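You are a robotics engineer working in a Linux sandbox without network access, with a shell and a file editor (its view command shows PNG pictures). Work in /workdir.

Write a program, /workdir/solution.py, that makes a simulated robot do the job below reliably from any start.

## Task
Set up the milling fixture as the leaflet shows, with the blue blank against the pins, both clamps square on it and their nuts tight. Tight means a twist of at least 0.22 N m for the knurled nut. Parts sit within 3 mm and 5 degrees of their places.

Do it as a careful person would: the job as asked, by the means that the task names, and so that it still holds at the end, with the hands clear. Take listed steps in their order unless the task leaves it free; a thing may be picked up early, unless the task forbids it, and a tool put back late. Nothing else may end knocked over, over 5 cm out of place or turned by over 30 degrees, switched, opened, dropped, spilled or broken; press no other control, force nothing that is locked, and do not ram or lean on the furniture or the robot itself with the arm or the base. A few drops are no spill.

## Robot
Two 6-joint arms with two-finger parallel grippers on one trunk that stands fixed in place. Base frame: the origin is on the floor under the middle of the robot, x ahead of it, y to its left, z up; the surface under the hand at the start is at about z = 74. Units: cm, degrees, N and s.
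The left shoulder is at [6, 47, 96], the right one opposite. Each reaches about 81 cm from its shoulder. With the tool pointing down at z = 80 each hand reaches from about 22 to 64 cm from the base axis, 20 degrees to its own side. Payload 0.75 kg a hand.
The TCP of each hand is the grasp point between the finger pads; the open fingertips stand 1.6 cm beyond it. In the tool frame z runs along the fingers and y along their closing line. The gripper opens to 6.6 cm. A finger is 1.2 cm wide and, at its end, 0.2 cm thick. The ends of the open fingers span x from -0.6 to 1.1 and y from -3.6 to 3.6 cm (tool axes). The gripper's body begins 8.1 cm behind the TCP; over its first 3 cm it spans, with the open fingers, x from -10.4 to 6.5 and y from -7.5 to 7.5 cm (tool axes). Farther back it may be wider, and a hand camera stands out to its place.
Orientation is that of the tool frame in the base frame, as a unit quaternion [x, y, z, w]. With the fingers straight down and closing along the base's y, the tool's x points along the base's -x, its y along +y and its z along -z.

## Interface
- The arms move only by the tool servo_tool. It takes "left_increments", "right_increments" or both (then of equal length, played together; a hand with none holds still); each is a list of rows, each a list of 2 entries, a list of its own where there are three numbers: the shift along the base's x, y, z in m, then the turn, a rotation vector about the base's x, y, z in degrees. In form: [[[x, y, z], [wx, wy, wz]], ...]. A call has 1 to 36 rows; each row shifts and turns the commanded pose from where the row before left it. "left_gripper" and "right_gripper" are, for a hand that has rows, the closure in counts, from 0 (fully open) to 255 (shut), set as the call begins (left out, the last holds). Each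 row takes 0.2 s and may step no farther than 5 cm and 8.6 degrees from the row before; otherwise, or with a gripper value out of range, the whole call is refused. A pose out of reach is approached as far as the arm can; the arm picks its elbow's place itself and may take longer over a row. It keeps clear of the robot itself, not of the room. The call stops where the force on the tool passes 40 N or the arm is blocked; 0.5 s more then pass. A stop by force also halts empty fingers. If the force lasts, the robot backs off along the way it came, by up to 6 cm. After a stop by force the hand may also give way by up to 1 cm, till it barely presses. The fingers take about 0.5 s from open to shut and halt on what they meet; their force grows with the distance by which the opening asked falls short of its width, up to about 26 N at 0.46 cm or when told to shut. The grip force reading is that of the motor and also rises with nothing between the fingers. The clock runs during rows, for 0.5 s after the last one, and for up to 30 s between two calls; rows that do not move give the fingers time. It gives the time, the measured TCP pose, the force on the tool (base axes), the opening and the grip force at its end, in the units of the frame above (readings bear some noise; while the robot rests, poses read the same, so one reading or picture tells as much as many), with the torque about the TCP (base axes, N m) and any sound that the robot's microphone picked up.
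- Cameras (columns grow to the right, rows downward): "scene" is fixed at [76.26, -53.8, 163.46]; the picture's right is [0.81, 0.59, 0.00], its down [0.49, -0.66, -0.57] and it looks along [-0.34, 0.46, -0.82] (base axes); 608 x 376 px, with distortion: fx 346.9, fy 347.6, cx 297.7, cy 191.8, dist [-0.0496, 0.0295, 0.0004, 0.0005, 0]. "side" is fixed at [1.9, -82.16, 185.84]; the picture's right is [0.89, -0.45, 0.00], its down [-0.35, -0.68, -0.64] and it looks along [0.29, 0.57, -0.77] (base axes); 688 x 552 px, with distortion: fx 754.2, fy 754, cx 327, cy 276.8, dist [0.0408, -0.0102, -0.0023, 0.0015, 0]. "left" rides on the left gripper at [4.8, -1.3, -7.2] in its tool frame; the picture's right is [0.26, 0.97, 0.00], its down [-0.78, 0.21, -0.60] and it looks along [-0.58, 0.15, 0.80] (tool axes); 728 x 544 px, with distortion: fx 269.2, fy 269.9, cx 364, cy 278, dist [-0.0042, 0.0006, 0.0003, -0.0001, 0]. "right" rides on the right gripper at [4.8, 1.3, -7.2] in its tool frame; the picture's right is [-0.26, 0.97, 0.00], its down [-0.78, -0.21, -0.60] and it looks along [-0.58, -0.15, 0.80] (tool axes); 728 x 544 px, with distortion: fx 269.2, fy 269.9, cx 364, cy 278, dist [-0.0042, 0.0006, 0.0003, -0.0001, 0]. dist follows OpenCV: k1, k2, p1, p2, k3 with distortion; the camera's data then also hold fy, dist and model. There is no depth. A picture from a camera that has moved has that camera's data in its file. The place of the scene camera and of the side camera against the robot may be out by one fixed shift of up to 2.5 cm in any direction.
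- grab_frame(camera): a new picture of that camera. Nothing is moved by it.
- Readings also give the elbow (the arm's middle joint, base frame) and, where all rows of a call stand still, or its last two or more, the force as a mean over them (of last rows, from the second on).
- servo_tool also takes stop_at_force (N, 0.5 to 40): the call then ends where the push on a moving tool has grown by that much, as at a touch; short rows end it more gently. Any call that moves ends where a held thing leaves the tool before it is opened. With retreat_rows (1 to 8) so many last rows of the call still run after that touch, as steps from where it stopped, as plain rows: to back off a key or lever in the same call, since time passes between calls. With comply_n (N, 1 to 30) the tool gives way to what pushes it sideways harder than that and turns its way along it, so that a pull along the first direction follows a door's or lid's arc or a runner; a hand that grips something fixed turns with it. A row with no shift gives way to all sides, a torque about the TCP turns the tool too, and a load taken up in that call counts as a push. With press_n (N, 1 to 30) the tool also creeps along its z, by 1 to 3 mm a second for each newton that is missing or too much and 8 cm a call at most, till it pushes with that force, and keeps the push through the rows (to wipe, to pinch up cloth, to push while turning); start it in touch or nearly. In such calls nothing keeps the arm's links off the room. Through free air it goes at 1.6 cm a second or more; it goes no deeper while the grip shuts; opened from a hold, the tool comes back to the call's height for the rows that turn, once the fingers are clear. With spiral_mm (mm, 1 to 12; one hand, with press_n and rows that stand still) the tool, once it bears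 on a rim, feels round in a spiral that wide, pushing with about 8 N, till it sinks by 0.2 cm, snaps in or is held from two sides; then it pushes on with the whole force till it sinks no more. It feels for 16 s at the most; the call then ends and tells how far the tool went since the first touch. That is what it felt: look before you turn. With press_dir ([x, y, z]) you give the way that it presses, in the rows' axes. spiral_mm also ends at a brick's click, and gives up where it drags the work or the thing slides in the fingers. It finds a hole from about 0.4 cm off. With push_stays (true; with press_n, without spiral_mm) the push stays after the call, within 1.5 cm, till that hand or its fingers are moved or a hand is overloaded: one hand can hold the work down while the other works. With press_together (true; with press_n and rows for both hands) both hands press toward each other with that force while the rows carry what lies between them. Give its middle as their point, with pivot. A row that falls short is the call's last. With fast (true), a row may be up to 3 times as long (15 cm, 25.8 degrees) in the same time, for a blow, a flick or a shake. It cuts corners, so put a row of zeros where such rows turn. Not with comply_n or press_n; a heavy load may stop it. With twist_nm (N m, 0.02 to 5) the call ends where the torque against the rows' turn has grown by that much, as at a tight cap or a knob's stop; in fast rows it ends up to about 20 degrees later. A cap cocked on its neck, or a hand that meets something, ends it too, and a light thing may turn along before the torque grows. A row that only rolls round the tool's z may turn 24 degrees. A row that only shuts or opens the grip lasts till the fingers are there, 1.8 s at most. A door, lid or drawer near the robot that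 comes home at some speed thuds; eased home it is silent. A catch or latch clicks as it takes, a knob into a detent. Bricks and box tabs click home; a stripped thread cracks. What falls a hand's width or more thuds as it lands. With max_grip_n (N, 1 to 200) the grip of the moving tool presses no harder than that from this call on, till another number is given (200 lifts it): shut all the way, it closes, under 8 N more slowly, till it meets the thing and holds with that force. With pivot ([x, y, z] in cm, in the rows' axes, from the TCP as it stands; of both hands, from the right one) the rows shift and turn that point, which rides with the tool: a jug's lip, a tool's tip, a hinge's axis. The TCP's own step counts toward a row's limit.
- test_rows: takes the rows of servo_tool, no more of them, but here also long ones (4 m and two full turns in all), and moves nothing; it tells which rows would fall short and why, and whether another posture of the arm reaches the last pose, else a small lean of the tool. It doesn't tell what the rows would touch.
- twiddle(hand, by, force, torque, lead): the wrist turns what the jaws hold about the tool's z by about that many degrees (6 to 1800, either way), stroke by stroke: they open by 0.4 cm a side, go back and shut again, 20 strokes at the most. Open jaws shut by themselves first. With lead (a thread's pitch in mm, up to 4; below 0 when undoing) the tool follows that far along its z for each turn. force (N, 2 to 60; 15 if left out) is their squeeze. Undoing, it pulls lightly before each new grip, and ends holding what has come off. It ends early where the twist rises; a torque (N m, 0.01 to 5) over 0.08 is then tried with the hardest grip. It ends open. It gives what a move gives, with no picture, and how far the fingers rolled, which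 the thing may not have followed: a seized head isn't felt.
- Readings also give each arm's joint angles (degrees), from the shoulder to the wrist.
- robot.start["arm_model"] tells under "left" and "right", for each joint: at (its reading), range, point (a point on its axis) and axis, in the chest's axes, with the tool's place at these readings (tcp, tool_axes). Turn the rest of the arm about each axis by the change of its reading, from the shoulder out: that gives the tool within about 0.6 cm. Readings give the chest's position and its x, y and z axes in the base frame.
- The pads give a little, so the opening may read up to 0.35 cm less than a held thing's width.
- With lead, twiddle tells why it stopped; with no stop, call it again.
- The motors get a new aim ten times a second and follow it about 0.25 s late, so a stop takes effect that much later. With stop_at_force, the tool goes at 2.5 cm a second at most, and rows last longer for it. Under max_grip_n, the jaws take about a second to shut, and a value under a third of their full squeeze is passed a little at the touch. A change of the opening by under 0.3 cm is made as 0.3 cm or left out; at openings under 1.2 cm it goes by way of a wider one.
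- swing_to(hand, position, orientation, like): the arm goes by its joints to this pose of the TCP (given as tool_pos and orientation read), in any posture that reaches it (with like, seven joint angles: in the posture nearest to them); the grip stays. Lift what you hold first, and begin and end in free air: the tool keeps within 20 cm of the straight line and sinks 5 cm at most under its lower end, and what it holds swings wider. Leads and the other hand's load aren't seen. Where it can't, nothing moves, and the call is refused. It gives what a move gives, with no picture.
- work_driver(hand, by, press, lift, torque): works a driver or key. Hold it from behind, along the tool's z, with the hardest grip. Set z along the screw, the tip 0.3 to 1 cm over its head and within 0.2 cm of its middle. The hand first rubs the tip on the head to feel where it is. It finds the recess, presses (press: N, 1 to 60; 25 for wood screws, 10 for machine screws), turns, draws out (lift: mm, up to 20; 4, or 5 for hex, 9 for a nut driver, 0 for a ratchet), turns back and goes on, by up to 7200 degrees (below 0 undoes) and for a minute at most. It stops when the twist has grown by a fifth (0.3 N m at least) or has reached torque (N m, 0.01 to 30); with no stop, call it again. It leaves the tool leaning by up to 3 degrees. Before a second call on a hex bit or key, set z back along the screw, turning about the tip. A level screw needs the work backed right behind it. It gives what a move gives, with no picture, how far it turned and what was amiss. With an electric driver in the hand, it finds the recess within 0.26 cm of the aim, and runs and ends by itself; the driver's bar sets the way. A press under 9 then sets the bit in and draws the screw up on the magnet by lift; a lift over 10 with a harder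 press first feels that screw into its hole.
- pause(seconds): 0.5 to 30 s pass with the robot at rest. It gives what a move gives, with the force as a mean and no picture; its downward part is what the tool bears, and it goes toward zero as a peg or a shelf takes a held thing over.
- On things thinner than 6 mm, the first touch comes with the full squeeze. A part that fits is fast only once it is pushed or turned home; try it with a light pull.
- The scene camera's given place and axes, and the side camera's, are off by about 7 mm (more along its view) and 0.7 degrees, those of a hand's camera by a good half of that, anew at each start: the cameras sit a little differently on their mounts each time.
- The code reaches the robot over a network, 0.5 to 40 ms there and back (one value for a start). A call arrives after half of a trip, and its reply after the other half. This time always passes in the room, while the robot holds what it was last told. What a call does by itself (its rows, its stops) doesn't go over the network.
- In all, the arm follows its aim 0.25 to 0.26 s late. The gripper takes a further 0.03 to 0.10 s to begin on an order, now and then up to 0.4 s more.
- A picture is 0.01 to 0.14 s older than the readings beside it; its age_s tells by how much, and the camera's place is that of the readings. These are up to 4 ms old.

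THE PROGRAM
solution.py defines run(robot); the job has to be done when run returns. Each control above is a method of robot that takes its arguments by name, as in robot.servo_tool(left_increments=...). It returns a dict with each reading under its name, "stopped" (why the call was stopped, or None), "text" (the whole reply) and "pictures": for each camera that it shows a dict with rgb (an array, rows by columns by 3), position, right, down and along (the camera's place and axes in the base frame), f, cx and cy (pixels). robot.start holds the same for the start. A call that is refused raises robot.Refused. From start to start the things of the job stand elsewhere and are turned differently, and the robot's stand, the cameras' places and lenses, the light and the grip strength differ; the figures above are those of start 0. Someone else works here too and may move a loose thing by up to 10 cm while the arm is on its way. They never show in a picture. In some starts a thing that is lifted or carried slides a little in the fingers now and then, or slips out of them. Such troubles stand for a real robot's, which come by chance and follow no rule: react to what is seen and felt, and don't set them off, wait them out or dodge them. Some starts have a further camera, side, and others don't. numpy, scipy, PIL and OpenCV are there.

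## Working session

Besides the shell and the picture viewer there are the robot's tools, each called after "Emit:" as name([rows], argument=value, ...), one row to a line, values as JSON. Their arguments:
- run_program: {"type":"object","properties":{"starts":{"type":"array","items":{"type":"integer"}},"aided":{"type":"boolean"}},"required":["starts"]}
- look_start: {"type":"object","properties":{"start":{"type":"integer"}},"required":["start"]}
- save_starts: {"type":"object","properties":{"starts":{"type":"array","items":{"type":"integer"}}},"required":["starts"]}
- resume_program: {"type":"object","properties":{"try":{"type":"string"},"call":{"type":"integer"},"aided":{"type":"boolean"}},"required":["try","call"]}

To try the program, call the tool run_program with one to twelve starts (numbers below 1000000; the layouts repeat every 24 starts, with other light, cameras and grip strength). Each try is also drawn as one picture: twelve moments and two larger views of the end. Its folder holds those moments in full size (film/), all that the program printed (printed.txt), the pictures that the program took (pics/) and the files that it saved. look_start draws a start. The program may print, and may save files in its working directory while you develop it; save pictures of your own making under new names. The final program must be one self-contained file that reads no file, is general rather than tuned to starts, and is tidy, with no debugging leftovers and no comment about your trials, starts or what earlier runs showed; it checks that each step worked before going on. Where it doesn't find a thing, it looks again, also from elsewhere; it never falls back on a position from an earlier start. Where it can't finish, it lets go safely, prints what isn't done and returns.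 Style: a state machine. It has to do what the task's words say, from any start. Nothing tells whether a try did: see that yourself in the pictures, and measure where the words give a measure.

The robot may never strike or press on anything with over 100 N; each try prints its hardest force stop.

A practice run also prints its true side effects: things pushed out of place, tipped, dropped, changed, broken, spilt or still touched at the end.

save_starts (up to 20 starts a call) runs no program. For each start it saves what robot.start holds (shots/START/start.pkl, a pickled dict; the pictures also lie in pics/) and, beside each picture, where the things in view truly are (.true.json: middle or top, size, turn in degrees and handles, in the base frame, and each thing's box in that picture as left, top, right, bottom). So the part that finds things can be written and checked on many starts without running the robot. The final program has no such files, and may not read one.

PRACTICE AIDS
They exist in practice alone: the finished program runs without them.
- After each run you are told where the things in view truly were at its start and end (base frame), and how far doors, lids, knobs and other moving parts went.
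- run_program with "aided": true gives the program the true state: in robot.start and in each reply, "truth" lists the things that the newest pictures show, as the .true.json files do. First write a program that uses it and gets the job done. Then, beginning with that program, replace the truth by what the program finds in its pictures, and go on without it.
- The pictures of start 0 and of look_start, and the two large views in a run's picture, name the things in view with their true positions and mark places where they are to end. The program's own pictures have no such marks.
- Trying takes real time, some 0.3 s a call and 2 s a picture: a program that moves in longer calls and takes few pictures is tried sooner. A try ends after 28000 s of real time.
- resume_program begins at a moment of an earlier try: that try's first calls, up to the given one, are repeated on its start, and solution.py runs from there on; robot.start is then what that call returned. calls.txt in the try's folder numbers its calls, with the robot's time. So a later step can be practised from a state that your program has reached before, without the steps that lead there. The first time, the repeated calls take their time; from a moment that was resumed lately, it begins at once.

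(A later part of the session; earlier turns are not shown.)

```bash
cd /workdir; cat src/20_plate.py src/40_world.py
```

```text
# ---------------------------------------------------------------- pictures

def camera_pose(picture):
    return from_axes(picture["position"], [picture["right"], picture["down"], picture["along"]])


class View:
    """A picture, its lens and the best known pose of its camera."""

    def __init__(self, picture):
        self.rgb = np.asarray(picture["rgb"], np.uint8)
        self.nominal = self.pose = camera_pose(picture)
        self.focal = np.array([picture["f"], picture.get("fy", picture["f"])], float)
        self.centre = np.array([picture["cx"], picture["cy"]], float)
        self.lens = np.array(picture.get("dist", np.zeros(5)), float)
        self.arm = self.tool = self.opening = self.field = self.colours = None
        self.fingers = []

    @property
    def eye(self):
        return self.pose[:3, 3]

    def project(self, points, pose=None):
        pose = self.pose if pose is None else pose
        local = (np.asarray(points, float) - pose[:3, 3]) @ pose[:3, :3]
        depth = np.maximum(local[..., 2], 1e-3)
        x, y = local[..., 0] / depth, local[..., 1] / depth
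        k1, k2, p1, p2, _ = self.lens
        r = np.minimum(x * x + y * y, 4)
        swell = 1 + k1 * r + k2 * r * r
        bent = [x * swell + 2 * p1 * x * y + p2 * (r + 2 * x * x), y * swell + p1 * (r + 2 * y * y) + 2 * p2 * x * y]
        return np.stack(bent, axis=-1) * self.focal + self.centre

    def rays(self, pixels):
        matrix = np.array([[self.focal[0], 0, self.centre[0]], [0, self.focal[1], self.centre[1]], [0, 0, 1]])
        flat = cv2.undistortPoints(np.asarray(pixels, float).reshape(-1, 1, 2), matrix, self.lens).reshape(-1, 2)
        return unit(np.c_[flat, np.ones(len(flat))] @ self.pose[:3, :3].T)

    def on_level(self, pixels, height):
        rays = self.rays(pixels)
        return self.eye + rays * ((height - self.eye[2]) / np.minimum(rays[:, 2], -1e-3))[:, None]

    def sample(self, image, points, outside=np.nan):
        return sample(image, self.project(points), outside)


def sample(image, pixels, outside=np.nan):
    """Interpolated values of an image at pixels of any shape."""
    flat = np.clip(pixels, -9, 9999).astype(np.float32).reshape(-1, 2)
    count, columns = len(flat), 1024
    flat = np.vstack([flat, np.zeros((-count % columns, 2), np.float32)]).reshape(-1, columns, 2)
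    values = cv2.remap(image, flat, None, cv2.INTER_LINEAR, borderValue=(outside,) * 4)
    return values.reshape((-1,) + image.shape[2:])[:count].reshape(pixels.shape[:-1] + image.shape[2:])


def level_grid(centre, half_x, half_y, per_cm):
    x, y = np.meshgrid(np.arange(-half_x, half_x, 1 / per_cm), np.arange(-half_y, half_y, 1 / per_cm), indexing="ij")
    return np.stack([x, y, np.zeros_like(x)], axis=-1) + centre


def disc(radius, half):
    steps = np.arange(-half, half + 1)
    return np.clip(radius + 0.5 - np.hypot(*np.meshgrid(steps, steps)), 0, 1).astype(np.float32)


# ---------------------------------------------------------------- the plate

PLATE_HEIGHT, PLATE_HALF = 2.4, np.array([8.0, 12.0])
HOLE_RADIUS = 0.44
HOLES = np.array([[2 * row - 5, 8 - 2 * column, 0] for row in range(6) for column in range(9)], float)
BUTTON_HOLES, PIN_HOLES, POST_HOLES, STUD_HOLES = (20, 13, 24), (9, 1, 7), (47, 51), (29, 33)
RINGS = np.full(len(HOLES), "-")
RINGS[list(BUTTON_HOLES)], RINGS[list(PIN_HOLES)], RINGS[list(POST_HOLES)] = "y", "w", "r"


def dark_spots(view, centre):
    """Hole-like spots on the level of the plate, each with the colour of the ring round it."""
    per_cm = 12
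    grid = level_grid(centre, 22, 28, per_cm)
    image = view.sample(view.rgb.astype(np.float32), grid, 0)
    light = image.max(axis=2)
    inner, ring = disc(0.33 * per_cm, 12), disc(0.8 * per_cm, 12) - disc(0.58 * per_cm, 12)
    around = cv2.erode(cv2.blur(light, (3, 3)), (ring > 0.5).astype(np.uint8))
    contrast = cv2.GaussianBlur((around - cv2.filter2D(light, -1, inner / inner.sum())) / (around + 15), (0, 0), 1.2)
    peaks = (contrast == cv2.dilate(contrast, np.ones((11, 11)))) & (contrast > 0.15)
    colours = cv2.filter2D(image, -1, ring / ring.sum())[peaks] + 1
    if len(colours) < 10:
        return grid[:0, 0], RINGS[:0]
    red, green, blue = (colours / np.median(colours, axis=0)).T
    white = np.minimum(np.minimum(red, green), blue) > 1.2
    return grid[peaks], np.select([red > 1.35 * green, green > 1.35 * blue, white], ["r", "y", "w"], "-")


def match_holes(view, centre):
    """Recognise the plate's pattern with no more than a rough camera pose: hole numbers and their pixels."""
    spots, colours = dark_spots(view, centre)
    seen, pattern = spots[:, 0] + 1j * spots[:, 1], HOLES[:, 0] + 1j * HOLES[:, 1]
    flat = np.c_[np.ones(len(HOLES)), HOLES[:, :2]]
    curved = np.c_[flat, HOLES[:, :2] ** 2, HOLES[:, 0] * HOLES[:, 1]]
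    pairs = [(i, j) for i in np.flatnonzero(np.isin(colours, ["r", "y"])) for j in np.flatnonzero(RINGS == colours[i])]
    best, match = 24, None
    for (i, j), (k, m) in itertools.combinations(pairs, 2):
        scale = (seen[i] - seen[k]) / (pattern[j] - pattern[m]) if j != m else 0
        if not 0.75 < abs(scale) < 1.3:
            continue
        expected = seen[i] + scale * (pattern - pattern[j])
        for _ in range(4):
            distance = np.abs(expected[:, None] - seen)
            nearest, close = distance.argmin(axis=1), distance.min(axis=1) < 0.5
            if close.sum() < 6:
                break
            design = flat if close.sum() < 14 else curved
            expected = design @ np.linalg.lstsq(design[close], seen[nearest[close]], rcond=1e-4)[0]
        agree = RINGS == colours[nearest]
        score = close.sum() + 3 * (close & agree & (RINGS != "-")).sum() - 3 * (close & ~agree).sum()
        if score > best:
            best, match = score, (np.flatnonzero(close), view.project(spots[nearest[close]]))
    return match


def measure_holes(view, plate, camera):
    """Hole numbers and exact pixels, near where a camera pose expects them."""
    per_cm, half, reach = 16, 10, 7
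    offsets = level_grid(np.zeros(3), (half + reach + 0.5) / per_cm, (half + reach + 0.5) / per_cm, per_cm)
    offsets[..., :2] += 0.5 / per_cm
    pixels = view.project(carry(plate, HOLES[:, None, None] + offsets), camera)
    patches = sample(view.rgb.max(axis=2).astype(np.float32), pixels)
    template, mask = -disc(HOLE_RADIUS * per_cm, half), disc(0.62 * per_cm, half)
    numbers, places = [], []
    for number, patch in enumerate(patches):
        if np.isnan(patch).any() or number in STUD_HOLES:
            continue
        fit = np.nan_to_num(cv2.matchTemplate(patch, template, cv2.TM_CCOEFF_NORMED, mask=mask), posinf=0)
        i, j = np.unravel_index(fit.argmax(), fit.shape)
        if fit[i, j] > 0.8 and 0 < min(i, j) and max(i, j) < 2 * reach:
            peak = [(a - c) / (2 * (a - 2 * b + c) - 1e-9) for a, b, c in (fit[i - 1:i + 2, j], fit[i, j - 1:j + 2])]
            numbers.append(number)
            places.append(HOLES[number] + np.array([i - reach + peak[0], j - reach + peak[1], 0]) / per_cm)
    return np.array(numbers, int), view.project(carry(plate, np.reshape(places, (-1, 3))), camera)


def resect(view, points, pixels, camera, doubt=(3, 0.2)):
    """The camera pose that shows points at pixels, its covariance, and each point's miss in pixels."""
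    prior = 0.15 / np.repeat(doubt, 3)

    def misses(step):
        return np.r_[(view.project(points, twisted(camera, step)) - pixels).ravel(), step * prior]

    fit = least_squares(misses, np.zeros(6), loss="cauchy", f_scale=0.4, x_scale=np.repeat([1, 0.05], 3))
    covariance = np.linalg.inv(fit.jac.T @ fit.jac + np.diag(prior ** 2) * 1e-3) * 0.2 ** 2
    return twisted(camera, fit.x), covariance, np.linalg.norm(fit.fun[:-6].reshape(-1, 2), axis=1)


def sight_plate(view, plate, camera, least=10, doubt=(3, 0.2)):
    """The camera's pose and covariance from the holes in its picture, or None."""
    for _ in range(2):
        numbers, pixels = measure_holes(view, plate, camera)
        if len(numbers) < least:
            return None
        camera, covariance, miss = resect(view, carry(plate, HOLES[numbers]), pixels, camera, doubt)
    return (camera, covariance) if (miss < 0.5).sum() >= least else None


class Survey:
    """Finds the plate, and by it each arm's joint offsets and camera mount."""

    DOUBT = np.r_[np.array([1.2, 0.3, 0.3, 3, 3, 3]) * DEG, [0.4] * 3, [0.4 * DEG] * 3, [0.5] * 3, [0.3 * DEG] * 2]

    def __init__(self, arms, bench):
        self.arms, self.bench = list(arms), bench
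        self.plate = None
        self.sightings = []
        self.values = np.zeros(4 + len(self.DOUBT) * len(self.arms))

    def count(self, arm):
        return sum(sighting[0] is arm for sighting in self.sightings)

    def add(self, view):
        """Use a hand camera's picture if it shows the plate."""
        camera, plate = view.pose, self.plate
        if self.count(view.arm) < 4:
            guess = np.r_[view.on_level(view.centre * [1, 0.6], self.bench)[0, :2], self.bench + PLATE_HEIGHT]
            match = match_holes(view, guess if plate is None else plate[:3, 3])
            if match is None:
                return False
            if plate is None:
                plate = self.place_plate(HOLES[match[0]], view.on_level(match[1], guess[2]))
            camera = resect(view, carry(plate, HOLES[match[0]]), match[1], camera)[0]
        found = sight_plate(view, plate, camera)
        if found is None:
            return False
        if self.plate is None:
            self.plate = plate
            self.values[:4] = *plate[:3, 3], rotvec(plate)[2]
        noise = np.diag(np.r_[[0.015] * 3, [0.04 * DEG] * 3] ** 2)
        whiten = np.linalg.cholesky(np.linalg.inv(found[1] + noise)).T
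        self.sightings.append((view.arm, view.nominal, inverse(plate) @ found[0], whiten))
        return True

    @staticmethod
    def place_plate(holes, places):
        a, b = holes - holes.mean(axis=0), places - places.mean(axis=0)
        turn = rot_z(np.arctan2(np.cross(a, b)[:, 2].sum(), (a * b).sum()))
        return frame(places.mean(axis=0) - turn @ holes.mean(axis=0), turn)

    def adopt(self, values):
        self.values, self.plate = values, frame(values[:3], rot_z(values[3]))
        for arm, errors in zip(self.arms, values[4:].reshape(len(self.arms), -1)):
            arm.adjust(errors)

    def solve(self):
        """Fit everything to all sightings; gives the typical miss, in units of its expected size."""
        doubt = np.tile(self.DOUBT, len(self.arms))

        def misses(values):
            self.adopt(values.copy())
            rows = [whiten @ twist(arm.true_camera(nominal), self.plate @ seen)
                    for arm, nominal, seen, whiten in self.sightings]
            return np.r_[np.ravel(rows), values[4:] / doubt, (values[2] - self.bench - PLATE_HEIGHT) / 0.5]

        fit = least_squares(misses, self.values, loss="soft_l1", f_scale=2, x_scale=np.r_[1, 1, 1, 0.02, doubt],
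                            ftol=1e-4, max_nfev=30)
        self.adopt(fit.x)
        return np.sqrt(np.mean(fit.fun[:6 * len(self.sightings)] ** 2))

# ---------------------------------------------------------------- the world as known

PEGS = ("button", "pin", "post")
HEIGHTS = {"button": 2.6, "pin": 3.6, "post": 3.8, "blank": 1.2, "clamp": 1.2, "washer": 0.4, "nut": 1.7}
WIDTHS = {"button": 1.4, "pin": 1.4, "post": 1.4, "blank": 3.8, "clamp": 2.4, "washer": 2.2, "nut": 3.0}
MASSES = {"blank": 0.5, "clamp": 0.17, "nut": 0.07}
PERIODS = {"blank": np.pi, "clamp": 2 * np.pi}
STUD_HEIGHT = 4.9


@dataclass(eq=False)
class Thing:
    kind: str
    pose: np.ndarray

    @property
    def shape(self):
        return SHAPES[self.kind]

    @property
    def middle(self):
        return carry(self.pose, self.shape.middle)


def overlap(one, other):
    """Whether two things would take up the same room; a shank in a hole or a ring on a stud does not count."""
    def within(a, b):
        corners = a.shape.corners[a.shape.corners[:, 2] > (SHANK - 0.1 if a.kind in PEGS else -9)]
        core = carry(a.pose, corners.mean(axis=0) + 0.6 * (corners - corners.mean(axis=0)))
        return (b.shape.distance(carry(inverse(b.pose), core)) < 0).any()

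    return "stud" not in (one.kind, other.kind) and (within(one, other) or within(other, one))


@dataclass(eq=False)
class Place:
    """Where a part is to rest; so far above that it meets the rim of a hole or stud, and so far it is let go."""
    pose: np.ndarray
    entry: float = 0.0
    release: float = 0.0


def on_axis(part, place, slack=1.0):
    return np.linalg.norm((part.pose - place.pose)[:2, 3]) < 0.21 * slack


def sits(part, place, slack=1.0):
    """Whether a part rests in a place, well within what the job allows."""
    off = inverse(place.pose) @ part.pose
    turn = wrap(np.arctan2(off[1, 0], off[0, 0]), PERIODS[part.kind]) if part.kind in PERIODS else 0
    return on_axis(part, place, slack) and abs(off[2, 3]) < 0.25 and abs(turn) < 3 * DEG * slack


def in_hole(plate, hole):
    return Place(plate @ frame(HOLES[hole] - SHANK * UP), SHANK, 0.35)


def leaflet_steps(plate):
    """The kinds of part in the leaflet's order, each with its place."""
    steps = [(kind, in_hole(plate, hole))
             for kind, holes in zip(PEGS, (BUTTON_HOLES, PIN_HOLES, POST_HOLES)) for hole in holes]
    steps.append(("blank", Place(plate @ frame([-2.4, -0.2, 1.2]))))
    for kind, height, release in (("clamp", 2.4, 0.0), ("washer", 3.6, 0.5), ("nut", 4.0, 0.5)):
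        steps += [(kind, Place(plate @ frame(HOLES[hole] + height * UP), STUD_HEIGHT - height, release))
                  for hole in STUD_HOLES]
    return steps


class World:
    """The bench and the things on it."""

    def __init__(self, plate):
        self.plate, self.bench = plate, plate[2, 3] - PLATE_HEIGHT
        self.things = [Thing("plate", plate), *[Thing("stud", plate @ frame(HOLES[hole])) for hole in STUD_HOLES]]
        self.outline = None

    def margin(self, point):
        """How far within the bench's edge a point lies."""
        return cv2.pointPolygonTest(self.outline, (float(point[0]), float(point[1])), True)

    def occupied(self, thing):
        return any(overlap(thing, other) for other in self.things)

    def bodies(self, *left_out):
        return [(thing.shape, thing.pose) for thing in self.things if thing not in left_out]

    def of_kind(self, *kinds):
        return [thing for thing in self.things if thing.kind in kinds]


class Surroundings:
    """The bodies near one place, ready for many questions about clearance."""

    def __init__(self, bodies, place, reach=26):
        near = [(shape, pose) for shape, pose in bodies if shape.distance(carry(inverse(pose), place)) < reach]
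        self.points = np.vstack([np.zeros((0, 3)), *[carry(pose, shape.skin) for shape, pose in near]])
        self.large = [(shape, inverse(pose)) for shape, pose in near if shape.radius > 3]

    def gap(self, shape, pose):
        local = carry(inverse(pose), self.points)
        low, high = shape.corners.min(axis=0) - 2, shape.corners.max(axis=0) + 2
        local = local[np.all((local > low) & (local < high), axis=1)]
        corners = carry(pose, shape.corners)
        gaps = [other.distance(carry(back, corners)).min() for other, back in self.large]
        return min(2.0, shape.distance(local).min(initial=2.0), *gaps)

    def hand_gap(self, tool, opening):
        """The least gap of the fingers, or that of the palm less a margin."""
        return min(self.gap(PALM, tool) - 0.3, *[self.gap(*finger) for finger in fingers_at(tool, opening)])
```

```bash
cd /workdir; cat src/30_shapes.py
```

```text
# ---------------------------------------------------------------- shapes

def circle(radius, height, count=24):
    angles = (np.arange(count) + 0.5) * 2 * np.pi / count
    return np.c_[radius * np.cos(angles), radius * np.sin(angles), np.full(count, height)]


def box(xs, ys, zs):
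    return np.array(list(itertools.product(xs, ys, zs)), float)


def rectangle(xs, ys, height):
    return box(xs, ys, [height])[[0, 1, 3, 2]]


def between(start, end, spacing):
    count = max(1, round(np.linalg.norm(np.subtract(end, start)) / spacing))
    return start + np.subtract(end, start) * ((np.arange(count) + 0.5) / count)[:, None]


class Shape:
    """A body made of convex solids, with the edges by which a camera knows it."""

    def __init__(self, spacing=0.2):
        self.spacing = spacing
        self.solids, self.barrels = [], []
        self.corners, self.points, self.tangents = np.zeros((3, 0, 3))

    def solid(self, corners):
        self.solids.append(np.unique(ConvexHull(corners).equations.round(3), axis=0))
        self.corners = np.vstack([self.corners, corners])
        self.middle = (self.corners.min(axis=0) + self.corners.max(axis=0)) / 2
        self.radius = np.linalg.norm(self.corners - self.middle, axis=1).max()
        return self

    def edges(self, starts, ends):
        for start, end in zip(starts, ends):
            points = between(start, end, self.spacing)
            self.points = np.vstack([self.points, points])
            self.tangents = np.vstack([self.tangents, np.tile(unit(end - start), (len(points), 1))])
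        return self

    def loop(self, corners):
        return self.edges(corners, np.roll(corners, -1, axis=0))

    def rim(self, radius, height):
        return self.loop(circle(radius, height, max(16, round(2 * np.pi * radius / self.spacing))))

    def barrel(self, radius, bottom, top):
        self.barrels.append((radius, between([0, 0, bottom], [0, 0, top], self.spacing)))
        return self.solid(np.vstack([circle(radius, bottom, 16), circle(radius, top, 16)]))

    def prism(self, near, far):
        return self.solid(np.vstack([near, far])).loop(near).loop(far).edges(near, far)

    def block(self, xs, ys, zs):
        return self.prism(rectangle(xs, ys, zs[0]), rectangle(xs, ys, zs[1]))

    def skin(self):
        """Points on the body that anything running into it would meet."""
        sides = [axis[::2] + offset for radius, axis in self.barrels for offset in circle(radius, 0, 8)]
        return np.vstack([self.points[::2], *sides])

    def distance(self, points):
        """How far points in the shape's frame lie outside it, at the least."""
        return np.min([(points @ planes[:, :3].T + planes[:, 3]).max(axis=-1) for planes in self.solids], axis=0)

    def hides(self, points, eye, margin):
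        """Which points lie behind the shape, grown by a margin; all in the shape's frame."""
        hidden = np.zeros(len(points), bool)
        for planes in self.solids:
            gap = points @ planes[:, :3].T + planes[:, 3] - margin
            slope = (eye - points) @ planes[:, :3].T
            cross = -gap / np.where(slope == 0, 1e-9, slope)
            enter = np.where(slope < 0, cross, 0).max(axis=1).clip(min=0)
            hidden |= enter < np.where(slope >= 0, cross, 1).min(axis=1).clip(max=1)
        return hidden

    def outline(self, eye):
        """Points and directions of the edges and silhouettes seen from an eye; all in the shape's frame."""
        points, tangents = [self.points], [self.tangents]
        for radius, axis in self.barrels:
            turn = np.arccos(min(1, radius / max(np.hypot(*eye[:2]), 1e-6)))
            for angle in np.arctan2(eye[1], eye[0]) + np.array([turn, -turn]):
                points.append(axis + radius * np.array([np.cos(angle), np.sin(angle), 0]))
                tangents.append(np.tile(UP, (len(axis), 1)))
        points, tangents = np.vstack(points), np.vstack(tangents)
        seen = ~self.hides(points, eye, -0.015) & (np.abs((unit(eye - points) * tangents).sum(axis=1)) < 0.97)
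        return points[seen], tangents[seen]


SHANK, HEAD_RADIUS, SHANK_RADIUS = 1.4, 0.7, 0.39


def peg_shape(length, bevel):
    shape = Shape(0.16).barrel(SHANK_RADIUS, 0.18, SHANK).barrel(HEAD_RADIUS, SHANK, length - bevel)
    shape.rim(SHANK_RADIUS, 0.18).rim(HEAD_RADIUS, SHANK).rim(HEAD_RADIUS, length - bevel)
    if bevel > 0.1:
        shape.solid(np.vstack([circle(HEAD_RADIUS, length - bevel, 16), circle(HEAD_RADIUS - bevel, length, 16)]))
        shape.rim(HEAD_RADIUS - bevel, length)
    return shape


def clamp_shape():
    """A strap clamp, its slot on the z axis and its nose toward -x."""
    side = np.array([[-2.8, 0, 0], [5.2, 0, 0], [5.2, 0, 1.2], [-1.5, 0, 1.2], [-2.8, 0, 0.5]])
    slot = circle(0.475, 1.2, 16)
    slot[:, 0] += 0.25 * np.sign(slot[:, 0])
    return Shape(0.25).prism(side - [0, 1.2, 0], side + [0, 1.2, 0]).loop(slot)


def finger_shape(side):
    """A finger, its pad in the plane y = 0."""
    shape = Shape(0.5)
    sections = [rectangle(xs, side * np.array(ys), z) for xs, ys, z in (
        ((-0.2, 0.95), (0, 0.2), 1.6), ((-2.2, 2.15), (0.5, 2.5), -4.0), ((-2.6, 3.3), (0.6, 2.9), -5.2),
        ((-2.0, 3.0), (0.7, 2.9), -7.3))]
    for near, far in zip(sections, sections[1:]):
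        shape.prism(near, far)
    return shape


def plate_shape():
    shape = Shape(0.5).block((-8, 8), (-12, 12), (-PLATE_HEIGHT, 0))
    for corner in box((-6.7, 6.7), (-10.7, 10.7), [0]):
        shape.prism(corner + circle(0.7, 0, 8), corner + circle(0.7, 0.7, 8))
    return shape


def board_shape():
    shape = Shape(0.5).block((-6, 6), (-2.5, 2.5), (0, 0.8))
    for x in (-3, 3):
        shape.solid(np.vstack([circle(0.8, 0.8, 8), circle(0.8, 1.7, 8)]) + [x, 0, 0])
    return shape


def leaflet_shape():
    """A sheet that leans back from its foot on the y axis, with the base under it."""
    sheet = np.array([[0, -21, 0.3], [0, 21, 0.3], [14.1, 21, 26.7], [14.1, -21, 26.7]])
    shape = Shape(0.8).solid(np.vstack([sheet, rectangle((0, 19.5), (-21, 21), 0)])).loop(sheet)
    shape.skin = np.vstack([between(a, b, 2) for a, b in zip(between(*sheet[:2], 2), between(*sheet[:1:-1], 2))])
    return shape


def palm_shape():
    """The gripper behind its fingers: rail, camera, bracket and motor."""
    shape = Shape().solid(box((-3, 3.5), (-7.5, 7.5), (-11, -7.3))).solid(box((3.5, 6.8), (-3, 3), (-11, -6.3)))
    return shape.solid(box((-10.4, 0), (-3, 3), (-15, -9))).solid(box((-4.5, 5), (-4.5, 4.5), (-24, -11)))


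SHAPES = {
    "button": peg_shape(2.6, 0.03),
    "pin": peg_shape(3.6, 0.2),
    "post": peg_shape(3.8, 0.03),
    "blank": Shape(0.4).block((-1.9, 1.9), (-7.5, 7.5), (0, 1.2)),
    "clamp": clamp_shape(),
    "washer": Shape().barrel(1.1, 0, 0.4).rim(1.1, 0.38).rim(1.1, 0.02).rim(0.44, 0.38),
    "nut": Shape(0.25).barrel(1.5, 0.5, 1.65).barrel(0.9, 0, 0.5).rim(1.5, 1.65).rim(1.5, 0.5).rim(0.42, 1.7),
    "stud": Shape().barrel(0.39, 0, 4.85).rim(0.39, 4.85),
    "stand": Shape(0.7).block((-7, 7), (-7.5, 7.5), (0, 2.2)),
    "board": board_shape(),
    "plate": plate_shape(),
    "leaflet": leaflet_shape(),
}
FINGERS, PALM = {side: finger_shape(side) for side in (1, -1)}, palm_shape()


def fingers_at(tool, opening):
    return [(FINGERS[side], tool @ frame([0, side * opening / 2, 0])) for side in FINGERS]


# ---------------------------------------------------------------- fitting shapes to pictures

def edge_field(view):
    """Per pixel, how clear an edge runs through it, as a vector at twice the angle of the edge's normal."""
    if view.field is None:
        tone = np.log(cv2.GaussianBlur(view.rgb.astype(np.float32), (0, 0), 0.8) + 25)
        tone += 4 * (tone - tone.mean(axis=2, keepdims=True))
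        dx, dy = cv2.Sobel(tone, -1, 1, 0, scale=1 / 8), cv2.Sobel(tone, -1, 0, 1, scale=1 / 8)
        doubled = np.stack([(dx * dx - dy * dy).mean(axis=2), 2 * (dx * dy).mean(axis=2)], axis=-1)
        size = np.linalg.norm(doubled, axis=2) + 1e-9
        ridge = np.maximum(np.sqrt(size) - 0.9 * cv2.GaussianBlur(np.sqrt(size), (0, 0), 2.0), 0)
        view.field = doubled * (ridge / (ridge + 0.008) / size)[..., None]
    return view.field


def in_sight(view, points, bodies):
    """Which points are in the picture and hidden neither by the hand's fingers nor by the given bodies."""
    pixels = view.project(points)
    seen = np.all((pixels > 4) & (pixels < np.array(view.rgb.shape[1::-1]) - 5), axis=1)
    seen &= (points - view.eye) @ view.pose[:3, 2] > 2
    way = unit(points.mean(axis=0) - view.eye)
    spread = np.linalg.norm(points - points.mean(axis=0), axis=1).max()
    for shape, pose in [*view.fingers, *bodies]:
        if np.linalg.norm(np.cross(carry(pose, shape.middle) - view.eye, way)) < shape.radius + spread:
            back = inverse(pose)
            seen &= ~shape.hides(carry(back, points + 0.15 * unit(view.eye - points)), carry(back, view.eye), 0.04)
    return seen


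class Trace:
    """A shape's outline in a picture, and how it moves when the shape does."""

    def __init__(self, view, shape, pose, bodies=()):
        self.view = view
        points, tangents = shape.outline(carry(inverse(pose), view.eye))
        points, tangents = carry(pose, points), tangents @ pose[:3, :3].T
        seen = in_sight(view, points, bodies)
        self.points, self.share = points[seen], seen.mean()
        self.pixels = view.project(self.points)
        self.along = unit(view.project(self.points + 0.01 * tangents[seen]) - self.pixels)
        self.normals = self.along[:, ::-1] * [1, -1]

    def motion(self, freedoms, pivot):
        """Pixels moved per unit of each freedom: freedom by point by axis."""
        moved = self.points + 0.01 * (freedoms[:, None, :3] + np.cross(freedoms[:, None, 3:], self.points - pivot))
        return (self.view.project(moved) - self.pixels) / 0.01

    def support(self, pixels):
        """How well edges in the picture bear out each point, from -1 to 1."""
        x, y = self.normals.T
        return (sample(edge_field(self.view), pixels, 0) * np.stack([x * x - y * y, 2 * x * y], axis=1)).sum(axis=-1)

    def steps(self, offsets):
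        """The change of colour across the outline, at offsets along its normals."""
        across = np.r_[offsets - 0.6, offsets + 0.6][:, None, None] * self.normals[:, None, None]
        along = np.array([-1.0, 0, 1.0])[:, None] * self.along[:, None, None]
        colours = sample(self.view.rgb.astype(np.float32), self.pixels[:, None, None] + across + along, 0).mean(axis=2)
        step = np.linalg.norm(colours[:, :len(offsets)] - colours[:, len(offsets):], axis=-1)
        return step / (step.max(axis=1, keepdims=True) + 0.06 * (colours.mean(axis=(1, 2))[:, None] + 25))


def traces_of(shape, pose, views, bodies):
    return [trace for trace in (Trace(view, shape, pose, bodies) for view in views) if len(trace.points) >= 8]


def support_of(traces):
    return np.concatenate([trace.support(trace.pixels) for trace in traces]).mean() if traces else 0.0


def moved(pose, step, pivot):
    return frame(pivot + step[:3], rot(step[3:])) @ shifted(pose, -pivot)


def search(shape, pose, views, freedoms, bodies=(), pivot=None):
    """The best supported pose within one unit of each freedom (a row of shift and turn)."""
    pivot = carry(pose, shape.middle) if pivot is None else pivot
    traces = traces_of(shape, pose, views, bodies)
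    if not traces:
        return pose
    motions = [trace.motion(freedoms, pivot) for trace in traces]
    counts = np.max([np.linalg.norm(motion, axis=2).mean(axis=1) for motion in motions], axis=0) / 1.2
    counts = np.ceil(counts / max(1, (np.prod(2 * counts + 1) / 4000) ** (1 / len(counts)))).astype(int)
    grid = np.array(list(itertools.product(*[np.linspace(-1, 1, 2 * count + 1) for count in counts])))
    total = sum(trace.support(trace.pixels + np.tensordot(grid, motion, 1)).sum(axis=1)
                for trace, motion in zip(traces, motions))
    total = total / sum(len(trace.points) for trace in traces) - 0.02 * (grid ** 2).sum(axis=1)
    return moved(pose, grid[total.argmax()] @ freedoms, pivot)


def refine(shape, pose, views, freedoms, bodies=(), pivot=None):
    """Fit a pose that is right to about two pixels; gives it with its support."""
    pivot = carry(pose, shape.middle) if pivot is None else pivot
    offsets, total = np.arange(-3.5, 3.6, 0.5), np.zeros(len(freedoms))
    for width in (1.5, 1.0):
        traces = traces_of(shape, pose, views, bodies)
        if not traces:
            return pose, 0.0
        design = np.vstack([(trace.motion(freedoms, pivot) * trace.normals).sum(axis=2).T for trace in traces])
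        steps = np.vstack([trace.steps(offsets) for trace in traces]) ** 3
        change = np.zeros(len(freedoms))
        for _ in range(10):
            weights = steps * np.exp(-0.5 * ((offsets - (design @ change)[:, None]) / width) ** 2)
            mass = weights.sum(axis=1) + 1e-9
            weighted = design.T * mass / (mass + 0.5)
            change = np.linalg.solve(weighted @ design + 8 * np.eye(len(change)),
                                     weighted @ (weights @ offsets / mass) - 8 * total)
        pose, total = moved(pose, change @ freedoms, pivot), total + change
    return pose, support_of(traces_of(shape, pose, views, bodies))


def fit_shape(shape, pose, views, coarse, fine, bodies, pivot=None):
    """Search within coarse freedoms and refine within fine ones; a long shape is also tried along its length."""
    def fit_from(start):
        for span in (1, 0.35):
            start = search(shape, start, views, coarse * span, bodies, pivot)
        return refine(shape, start, views, fine, bodies, pivot)

    best, sizes = fit_from(pose), np.ptp(shape.corners, axis=0)
    if sizes.max() > 3 * np.median(sizes):
        along = np.r_[3.5 * best[0][:3, sizes.argmax()], 0, 0, 0]
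        other = fit_from(search(shape, best[0], views, along[None], bodies))
        best = other if other[1] > best[1] + 0.03 else best
    return best


def level_freedoms(shift, turn=0.0, rise=0.0):
    sizes = np.array([shift, shift, rise, 0, 0, turn])
    return np.diag(sizes)[sizes > 0]
```

```bash
cd /workdir; cat src/42_find.py src/45_scout.py
```

```text
# ---------------------------------------------------------------- finding things

WOOD, NOT_WOOD, STEEL, DARK, BRASS, BLUE = range(6)
COLOURS = {"leaflet": NOT_WOOD, "stand": BLUE, "board": BLUE, "blank": BLUE, "clamp": DARK, "nut": STEEL,
           "washer": STEEL, "post": BRASS, "button": DARK, "pin": STEEL}
COUNTS = {"leaflet": 1, "stand": 1, "board": 1, "blank": 1, "clamp": 2, "nut": 2, "washer": 2, "post": 2,
          "button": 3, "pin": 3}
STAND_HOLES = box((-4.5, 0, 4.5), (-5, 0, 5), [2.2])
BOARD_SEATS = box((-3, 3), [0], [1.7])
TOPS = {"plate": (*PLATE_HALF, 0.0), "stand": (7, 7.5, 2.2)}
LEAFLET_FOOT = Shape().solid(box((0, 4), (-21, 21), (0, 1)))
PER_CM = 3


def ramp(values, low, high):
    return np.clip((values - low) / (high - low), 0, 1)


def wood_colour(views, bench):
    """The bench's colour as one camera sees it."""
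    grid = level_grid([52, 0, bench], 22, 52, 0.5).reshape(-1, 3)
    return np.median(np.vstack([view.sample(view.rgb, grid[in_sight(view, grid, [])], 0) for view in views]), axis=0)


def colour_classes(view):
    """Per class of colour, how well each pixel fits it."""
    if view.colours is None:
        tone = np.log((cv2.GaussianBlur(view.rgb.astype(np.float32), (0, 0), 0.7) + 8) / np.float32(view.arm.wood + 8))
        light, cold = tone.mean(axis=2), tone[..., 2] - tone[..., 0]
        blue, brass = ramp(cold, 0.35, 0.55), ramp(cold, -0.2, -0.4)
        dark = np.maximum(ramp(light, -0.35, -0.65) * ramp(cold, 0.04, 0.12), ramp(light, -0.9, -1.15))
        dark *= 1 - blue - brass
        steel = ramp(cold, 0.05, 0.14) * (1 - blue) * ramp(light, -0.75, -0.45)
        other = np.minimum(blue + brass + dark + steel, 1)
        view.colours = [np.uint8(255 * fit) for fit in (1 - other, other, steel, dark, brass, blue)]
    return view.colours


def uncovered(view, bodies):
    """A mask of the pixels that show neither the fingers nor the given bodies."""
    mask = np.full(view.rgb.shape[:2], 255, np.uint8)
    for shape, pose in [*view.fingers, *bodies]:
        points = carry(pose, np.vstack([shape.corners, shape.points]))
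        points = points[unit(points - view.eye) @ view.pose[:3, 2] > 0.2]
        if len(points) > 2:
            cv2.fillConvexPoly(mask, cv2.convexHull(np.int32(view.project(points))), 0)
    return cv2.erode(mask, np.ones((5, 5), np.uint8))


def colour_at(views, masks, points, colour):
    """How well points fit a class of colour, over the pictures that show them; the nearer ones count more."""
    total, weights = np.zeros((2,) + points.shape[:-1], np.float32)
    for view, mask in zip(views, masks):
        seen = sample(np.dstack([colour_classes(view)[colour], mask]), view.project(points), 0) / np.float32(255)
        weight = seen[..., 1] * (30 ** 2 / ((points - view.eye) ** 2).sum(axis=-1)) ** 2
        total += weight * seen[..., 0]
        weights += weight
    return total / (weights + 0.003), weights / (weights + 0.003)


def rests(kind):
    """The ways a thing lies on a level: its pose there, the height at which it shows best, its distinct turns."""
    shape = SHAPES[kind]
    if kind == "leaflet":
        return [(np.eye(4), 0.2, np.arange(-21, 22, 3) * DEG)]
    period = {"stand": 180, "board": 180, "blank": 180, "clamp": 360}.get(kind, 0)
    turns = np.arange(0, period + 1e-6, 6 if period == 180 else 12)[:-1 if period else None] * DEG
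    ways = [(frame(-shape.middle * [1, 1, 0]), {"board": 0.8, "stand": 2.2, "clamp": 0.8}.get(kind) or HEIGHTS[kind], turns)]
    if kind in PEGS:
        lying = frame([0, 0, HEAD_RADIUS], rot_y(np.pi / 2)) @ frame(-shape.middle)
        ways.append((lying, 1.0, np.arange(0, 360, 15) * DEG))
    return ways


def stencil(shape, pose, height):
    """Weights that add up to one within a shape's section, and to minus one in a band round it."""
    half = (np.ceil((np.abs(carry(pose, shape.corners)[:, :2]).max() + 2) * PER_CM) + 0.5) / PER_CM
    grid = level_grid([0.5 / PER_CM, 0.5 / PER_CM, height - 0.1], half - 1e-6, half - 1e-6, PER_CM)
    local = carry(inverse(pose), grid)
    gap = shape.distance(local)
    inside, band = gap < -0.05, (gap > 0.3) & (gap < 1.0 + 0.02 * shape.radius)
    if shape is LEAFLET_FOOT:
        band &= local[..., 0] < 2
    return np.float32(inside / inside.sum()), np.float32(band / band.sum())


def best_views(views, thing, bodies, count=4):
    """The pictures that show most of a thing from nearest."""
    spots = carry(thing.pose, thing.shape.points[::len(thing.shape.points) // 8])
    worth = [in_sight(view, spots, bodies).mean() / np.linalg.norm(view.eye - thing.middle) for view in views]
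    return [views[i] for i in np.argsort(worth)[::-1][:count] if worth[i] > 0]


def is_upright(pose):
    return pose[2, 2] > 0.9


def fit_resting(thing, views, bodies, shift, turn, rise=0.3):
    """Fit a thing that rests on a level, within so much of where it is thought to be; gives the support."""
    if is_upright(thing.pose) and thing.kind in (*PEGS, "washer", "nut"):
        turn = 0.0
    coarse, fine = level_freedoms(shift, turn, rise), level_freedoms(0.4, min(turn, 0.1), rise)
    thing.pose, support = fit_shape(thing.shape, thing.pose, views, coarse, fine, bodies)
    return support


def fit_placed(part, place, views, bodies):
    """Fit a part where it was put; one in a hole or on a stud can only ride up. Gives the support."""
    if not place.release:
        part.pose = place.pose
        return fit_resting(part, views, bodies, 0.7, 0.8 / part.shape.radius, 0)
    coarse, fine = level_freedoms(0, 0, 0.6), level_freedoms(0.03, 0, 0.2)
    part.pose, support = fit_shape(part.shape, shifted(place.pose, 0.4 * UP), views, coarse, fine, bodies)
    return support


def fit_cocked(part, place, views, bodies):
    """Fit a part that may stand askew in its hole's mouth or hang on its stud's end; gives the support."""
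    mouth = place.pose[:3, 3] + place.entry * UP
    poses = [frame(mouth, rot(tilt)) @ frame(-0.3 * UP) for tilt in box(*[np.arange(-30, 31, 6) * DEG] * 2, [0])]
    start = max(poses, key=lambda pose: support_of(traces_of(part.shape, pose, views, bodies)))
    part.pose, support = refine(part.shape, start, views, np.diag([0.05, 0.05, 0.1, 0.1, 0.1, 0])[:5], bodies)
    return support


def guesses_on_bench(world, views, masks, kind, centre, half):
    """Poses on the bench at which the colours suggest a thing, each with a score."""
    shape, guesses = LEAFLET_FOOT if kind == "leaflet" else SHAPES[kind], []
    for rest, height, turns in rests(kind):
        grid = level_grid([*centre[:2], world.bench + height], *half, PER_CM)
        fit, known = colour_at(views, masks, grid, COLOURS[kind])
        scores = []
        for turn in turns:
            inside, band = stencil(shape, frame(rotation=rot_z(turn)) @ rest, height)
            within, seen, beside = (cv2.filter2D(image, -1, weights, borderType=cv2.BORDER_CONSTANT)
                                    for image, weights in ((fit, inside), (known, inside), (fit, band)))
            scores.append(within / np.maximum(seen, 0.6) - beside)
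        best = np.max(scores, axis=0)
        peaks = (best == cv2.dilate(best, np.ones((7, 7)))) & (best > 0.25)
        peaks = zip(best[peaks], turns[np.argmax(scores, axis=0)[peaks]], grid[peaks] - height * UP)
        peaks = sorted([peak for peak in peaks if world.margin(peak[2]) > 0.3], key=lambda peak: -peak[0])
        for score, turn, spot in peaks[:3 + 2 * COUNTS[kind]]:
            ends = (0, np.pi) if kind == "clamp" or not is_upright(rest) else (0,)
            guesses += [(score, frame(spot, rot_z(turn + end)) @ rest) for end in ends]
    return guesses


def guesses_in_seats(world, views, kind):
    """The holes and seats at which the colours suggest a thing, each with a score."""
    if kind in PEGS:
        seats = [carry(stand.pose, STAND_HOLES) for stand in world.of_kind("stand")]
        seats = np.vstack([*seats, carry(world.plate, np.delete(HOLES, STUD_HOLES, axis=0))]) - SHANK * UP
    elif kind == "washer" and world.of_kind("board"):
        seats = carry(world.of_kind("board")[0].pose, BOARD_SEATS)
    else:
        return []
    tops = seats[:, None] + circle(0.4 if kind in PEGS else 0.8, HEIGHTS[kind], 6)
    fit = colour_at(views, [uncovered(view, []) for view in views], tops, COLOURS[kind])[0].mean(axis=1)
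    return [(0.7 * score, frame(seat)) for score, seat in zip(fit, seats) if score > 0.6]


def confirmed(world, views, kind, guesses):
    """The things that the edges bear out, the surest first; a guess is a score, a pose and how far off it may be."""
    bodies, rated, found = world.bodies(), [], []
    for score, pose, shift in guesses:
        thing = Thing(kind, pose)
        if not world.occupied(thing):
            nearest = best_views(views, thing, bodies)
            if kind == "leaflet":
                fit_resting(thing, nearest, bodies, 3.0, 0.06)
            support = fit_resting(thing, nearest, bodies, shift, min(0.2, 0.8 / thing.shape.radius))
            if support > 0.2 and support + 0.4 * score > (0.57 if COLOURS[kind] in (STEEL, NOT_WOOD) else 0.66):
                rated.append((support + 0.4 * score, thing))
    for _, thing in sorted(rated, key=lambda pair: -pair[0]):
        if not any(overlap(thing, other) for other in found):
            found.append(thing)
    return found


def find(world, views, kind, centre, half):
    """Things of a kind in a region that the world does not know yet."""
    masks, shift = [uncovered(view, world.bodies()) for view in views], 0.5 if SHAPES[kind].radius < 3 else 0.9
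    guesses = [(*guess, shift) for guess in guesses_on_bench(world, views, masks, kind, centre, half)]
    guesses += [(*guess, 0.15) for guess in guesses_in_seats(world, views, kind)]
    return confirmed(world, views, kind, [guess for guess in guesses if np.all(np.abs(guess[1][:3, 3] - centre)[:2] < half)])


def find_on_top(world, views, kind, base):
    """Things of a kind that have fallen on the plate or the stand; colour tells little there, so every pose is tried."""
    shape, (rest, _, turns), (*half, height), guesses = SHAPES[kind], rests(kind)[-1], TOPS[base.kind], []
    freedoms = level_freedoms(1.4, turns[1] / 2 if len(turns) > 1 else 0)
    rings = carry(world.plate, HOLES[RINGS != "-"])
    for x, y, turn in itertools.product(*[np.arange(1.4 - size, size, 2.8) for size in half], turns):
        pose = search(shape, base.pose @ frame([x, y, height], rot_z(turn)) @ rest, views, freedoms)
        if kind != "washer" or np.linalg.norm(rings - pose[:3, 3], axis=1).min() > 0.5:
            guesses.append((support_of(traces_of(shape, pose, views, ())), pose, 0.3))
    return confirmed(world, views, kind, sorted(guesses, key=lambda guess: -guess[0])[:20])


def bench_outline(world, views):
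    """The corners of the wood round the plate."""
    grid = level_grid([55, 0, world.bench], 40, 62, 1)
    wood, known = colour_at(views, [uncovered(view, []) for view in views], grid, WOOD)
    near_plate = np.all(np.abs(carry(inverse(world.plate), grid))[..., :2] < PLATE_HALF + 6, axis=-1)
    solid = cv2.morphologyEx(np.uint8((wood > 0.6) & (known > 0.5)), cv2.MORPH_OPEN, np.ones((3, 3)))
    labels = cv2.connectedComponents(solid, connectivity=4)[1]
    ours = np.isin(labels, labels[near_plate & (labels > 0)])
    return cv2.convexHull(np.float32(grid[ours][:, :2]))

# ---------------------------------------------------------------- looking round

BENCH = 74.0
# Place, heading and lean of the left hand; the right one mirrors them.
PARKED = ((28, 46, 97), 0, 0)
LOOKOUTS = (((38, 10, 94), -35, 6), ((30, 8, 94), -50, 0), ((29, 27, 95), -15, 0), ((44, 27, 95), -25, 15),
            ((46, 38, 95), -45, 0), ((46, 46, 95), 0, 15), ((30, 38, 95), -20, 0), PARKED)
PLATE_VIEWS = ((0, 0), (55, 5), (35, 30), (0, 40), (-35, 30), (-55, 5), (0, -20))


def posted(arm, post, swivel=0):
    (x, y, z), heading, lean = post
    side = np.sign(arm.shoulder[1])
    return tool_frame([x, side * y, z], side * (heading + swivel) * DEG, lean * DEG)


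def view_pose(arm, target, distance, heading, lean, lowest):
    """A pose in reach, near the wished one, from which the camera sees a point clear of the fingers; or None."""
    sight = np.array([-np.sin(20 * DEG), 0, np.cos(20 * DEG)])
    changes = itertools.product(range(-30, 41, 5), range(0, 22, 2))
    for tilt, back in sorted(changes, key=lambda change: abs(change[0]) / 5 + change[1] / 2):
        tool = tool_frame((0, 0, 0), heading, lean + tilt * DEG)
        tool = shifted(tool, target - carry(tool, arm.mount[:3, 3] + (distance + back) * sight))
        if tool[2, 3] > lowest and arm.solve(tool, -4 * DEG) is not None:
            return tool
    return None


def calibrate(arm, survey):
    """Look at the plate from many sides; gives the pictures."""
    views = []
    for post in LOOKOUTS:
        arm.swing(posted(arm, post))
        views.append(arm.look())
        if survey.add(views[-1]):
            break
    else:
        raise Trouble(f"the {arm.side} hand's camera does not find the plate")
    survey.solve()
    for heading, lean in PLATE_VIEWS:
        centre = survey.plate[:3, 3]
        tool = view_pose(arm, centre, 20, arm.bearing(centre) + heading * DEG, lean * DEG, BENCH + 12)
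        if tool is not None:
            arm.swing(tool)
            views.append(arm.look())
            if survey.add(views[-1]):
                survey.solve()
    return views


def scan(arm, posts, swivel=0):
    views = []
    for post in posts:
        arm.swing(posted(arm, post, swivel), **arm.opened(FULL_OPENING))
        views.append(arm.look())
    return views
```

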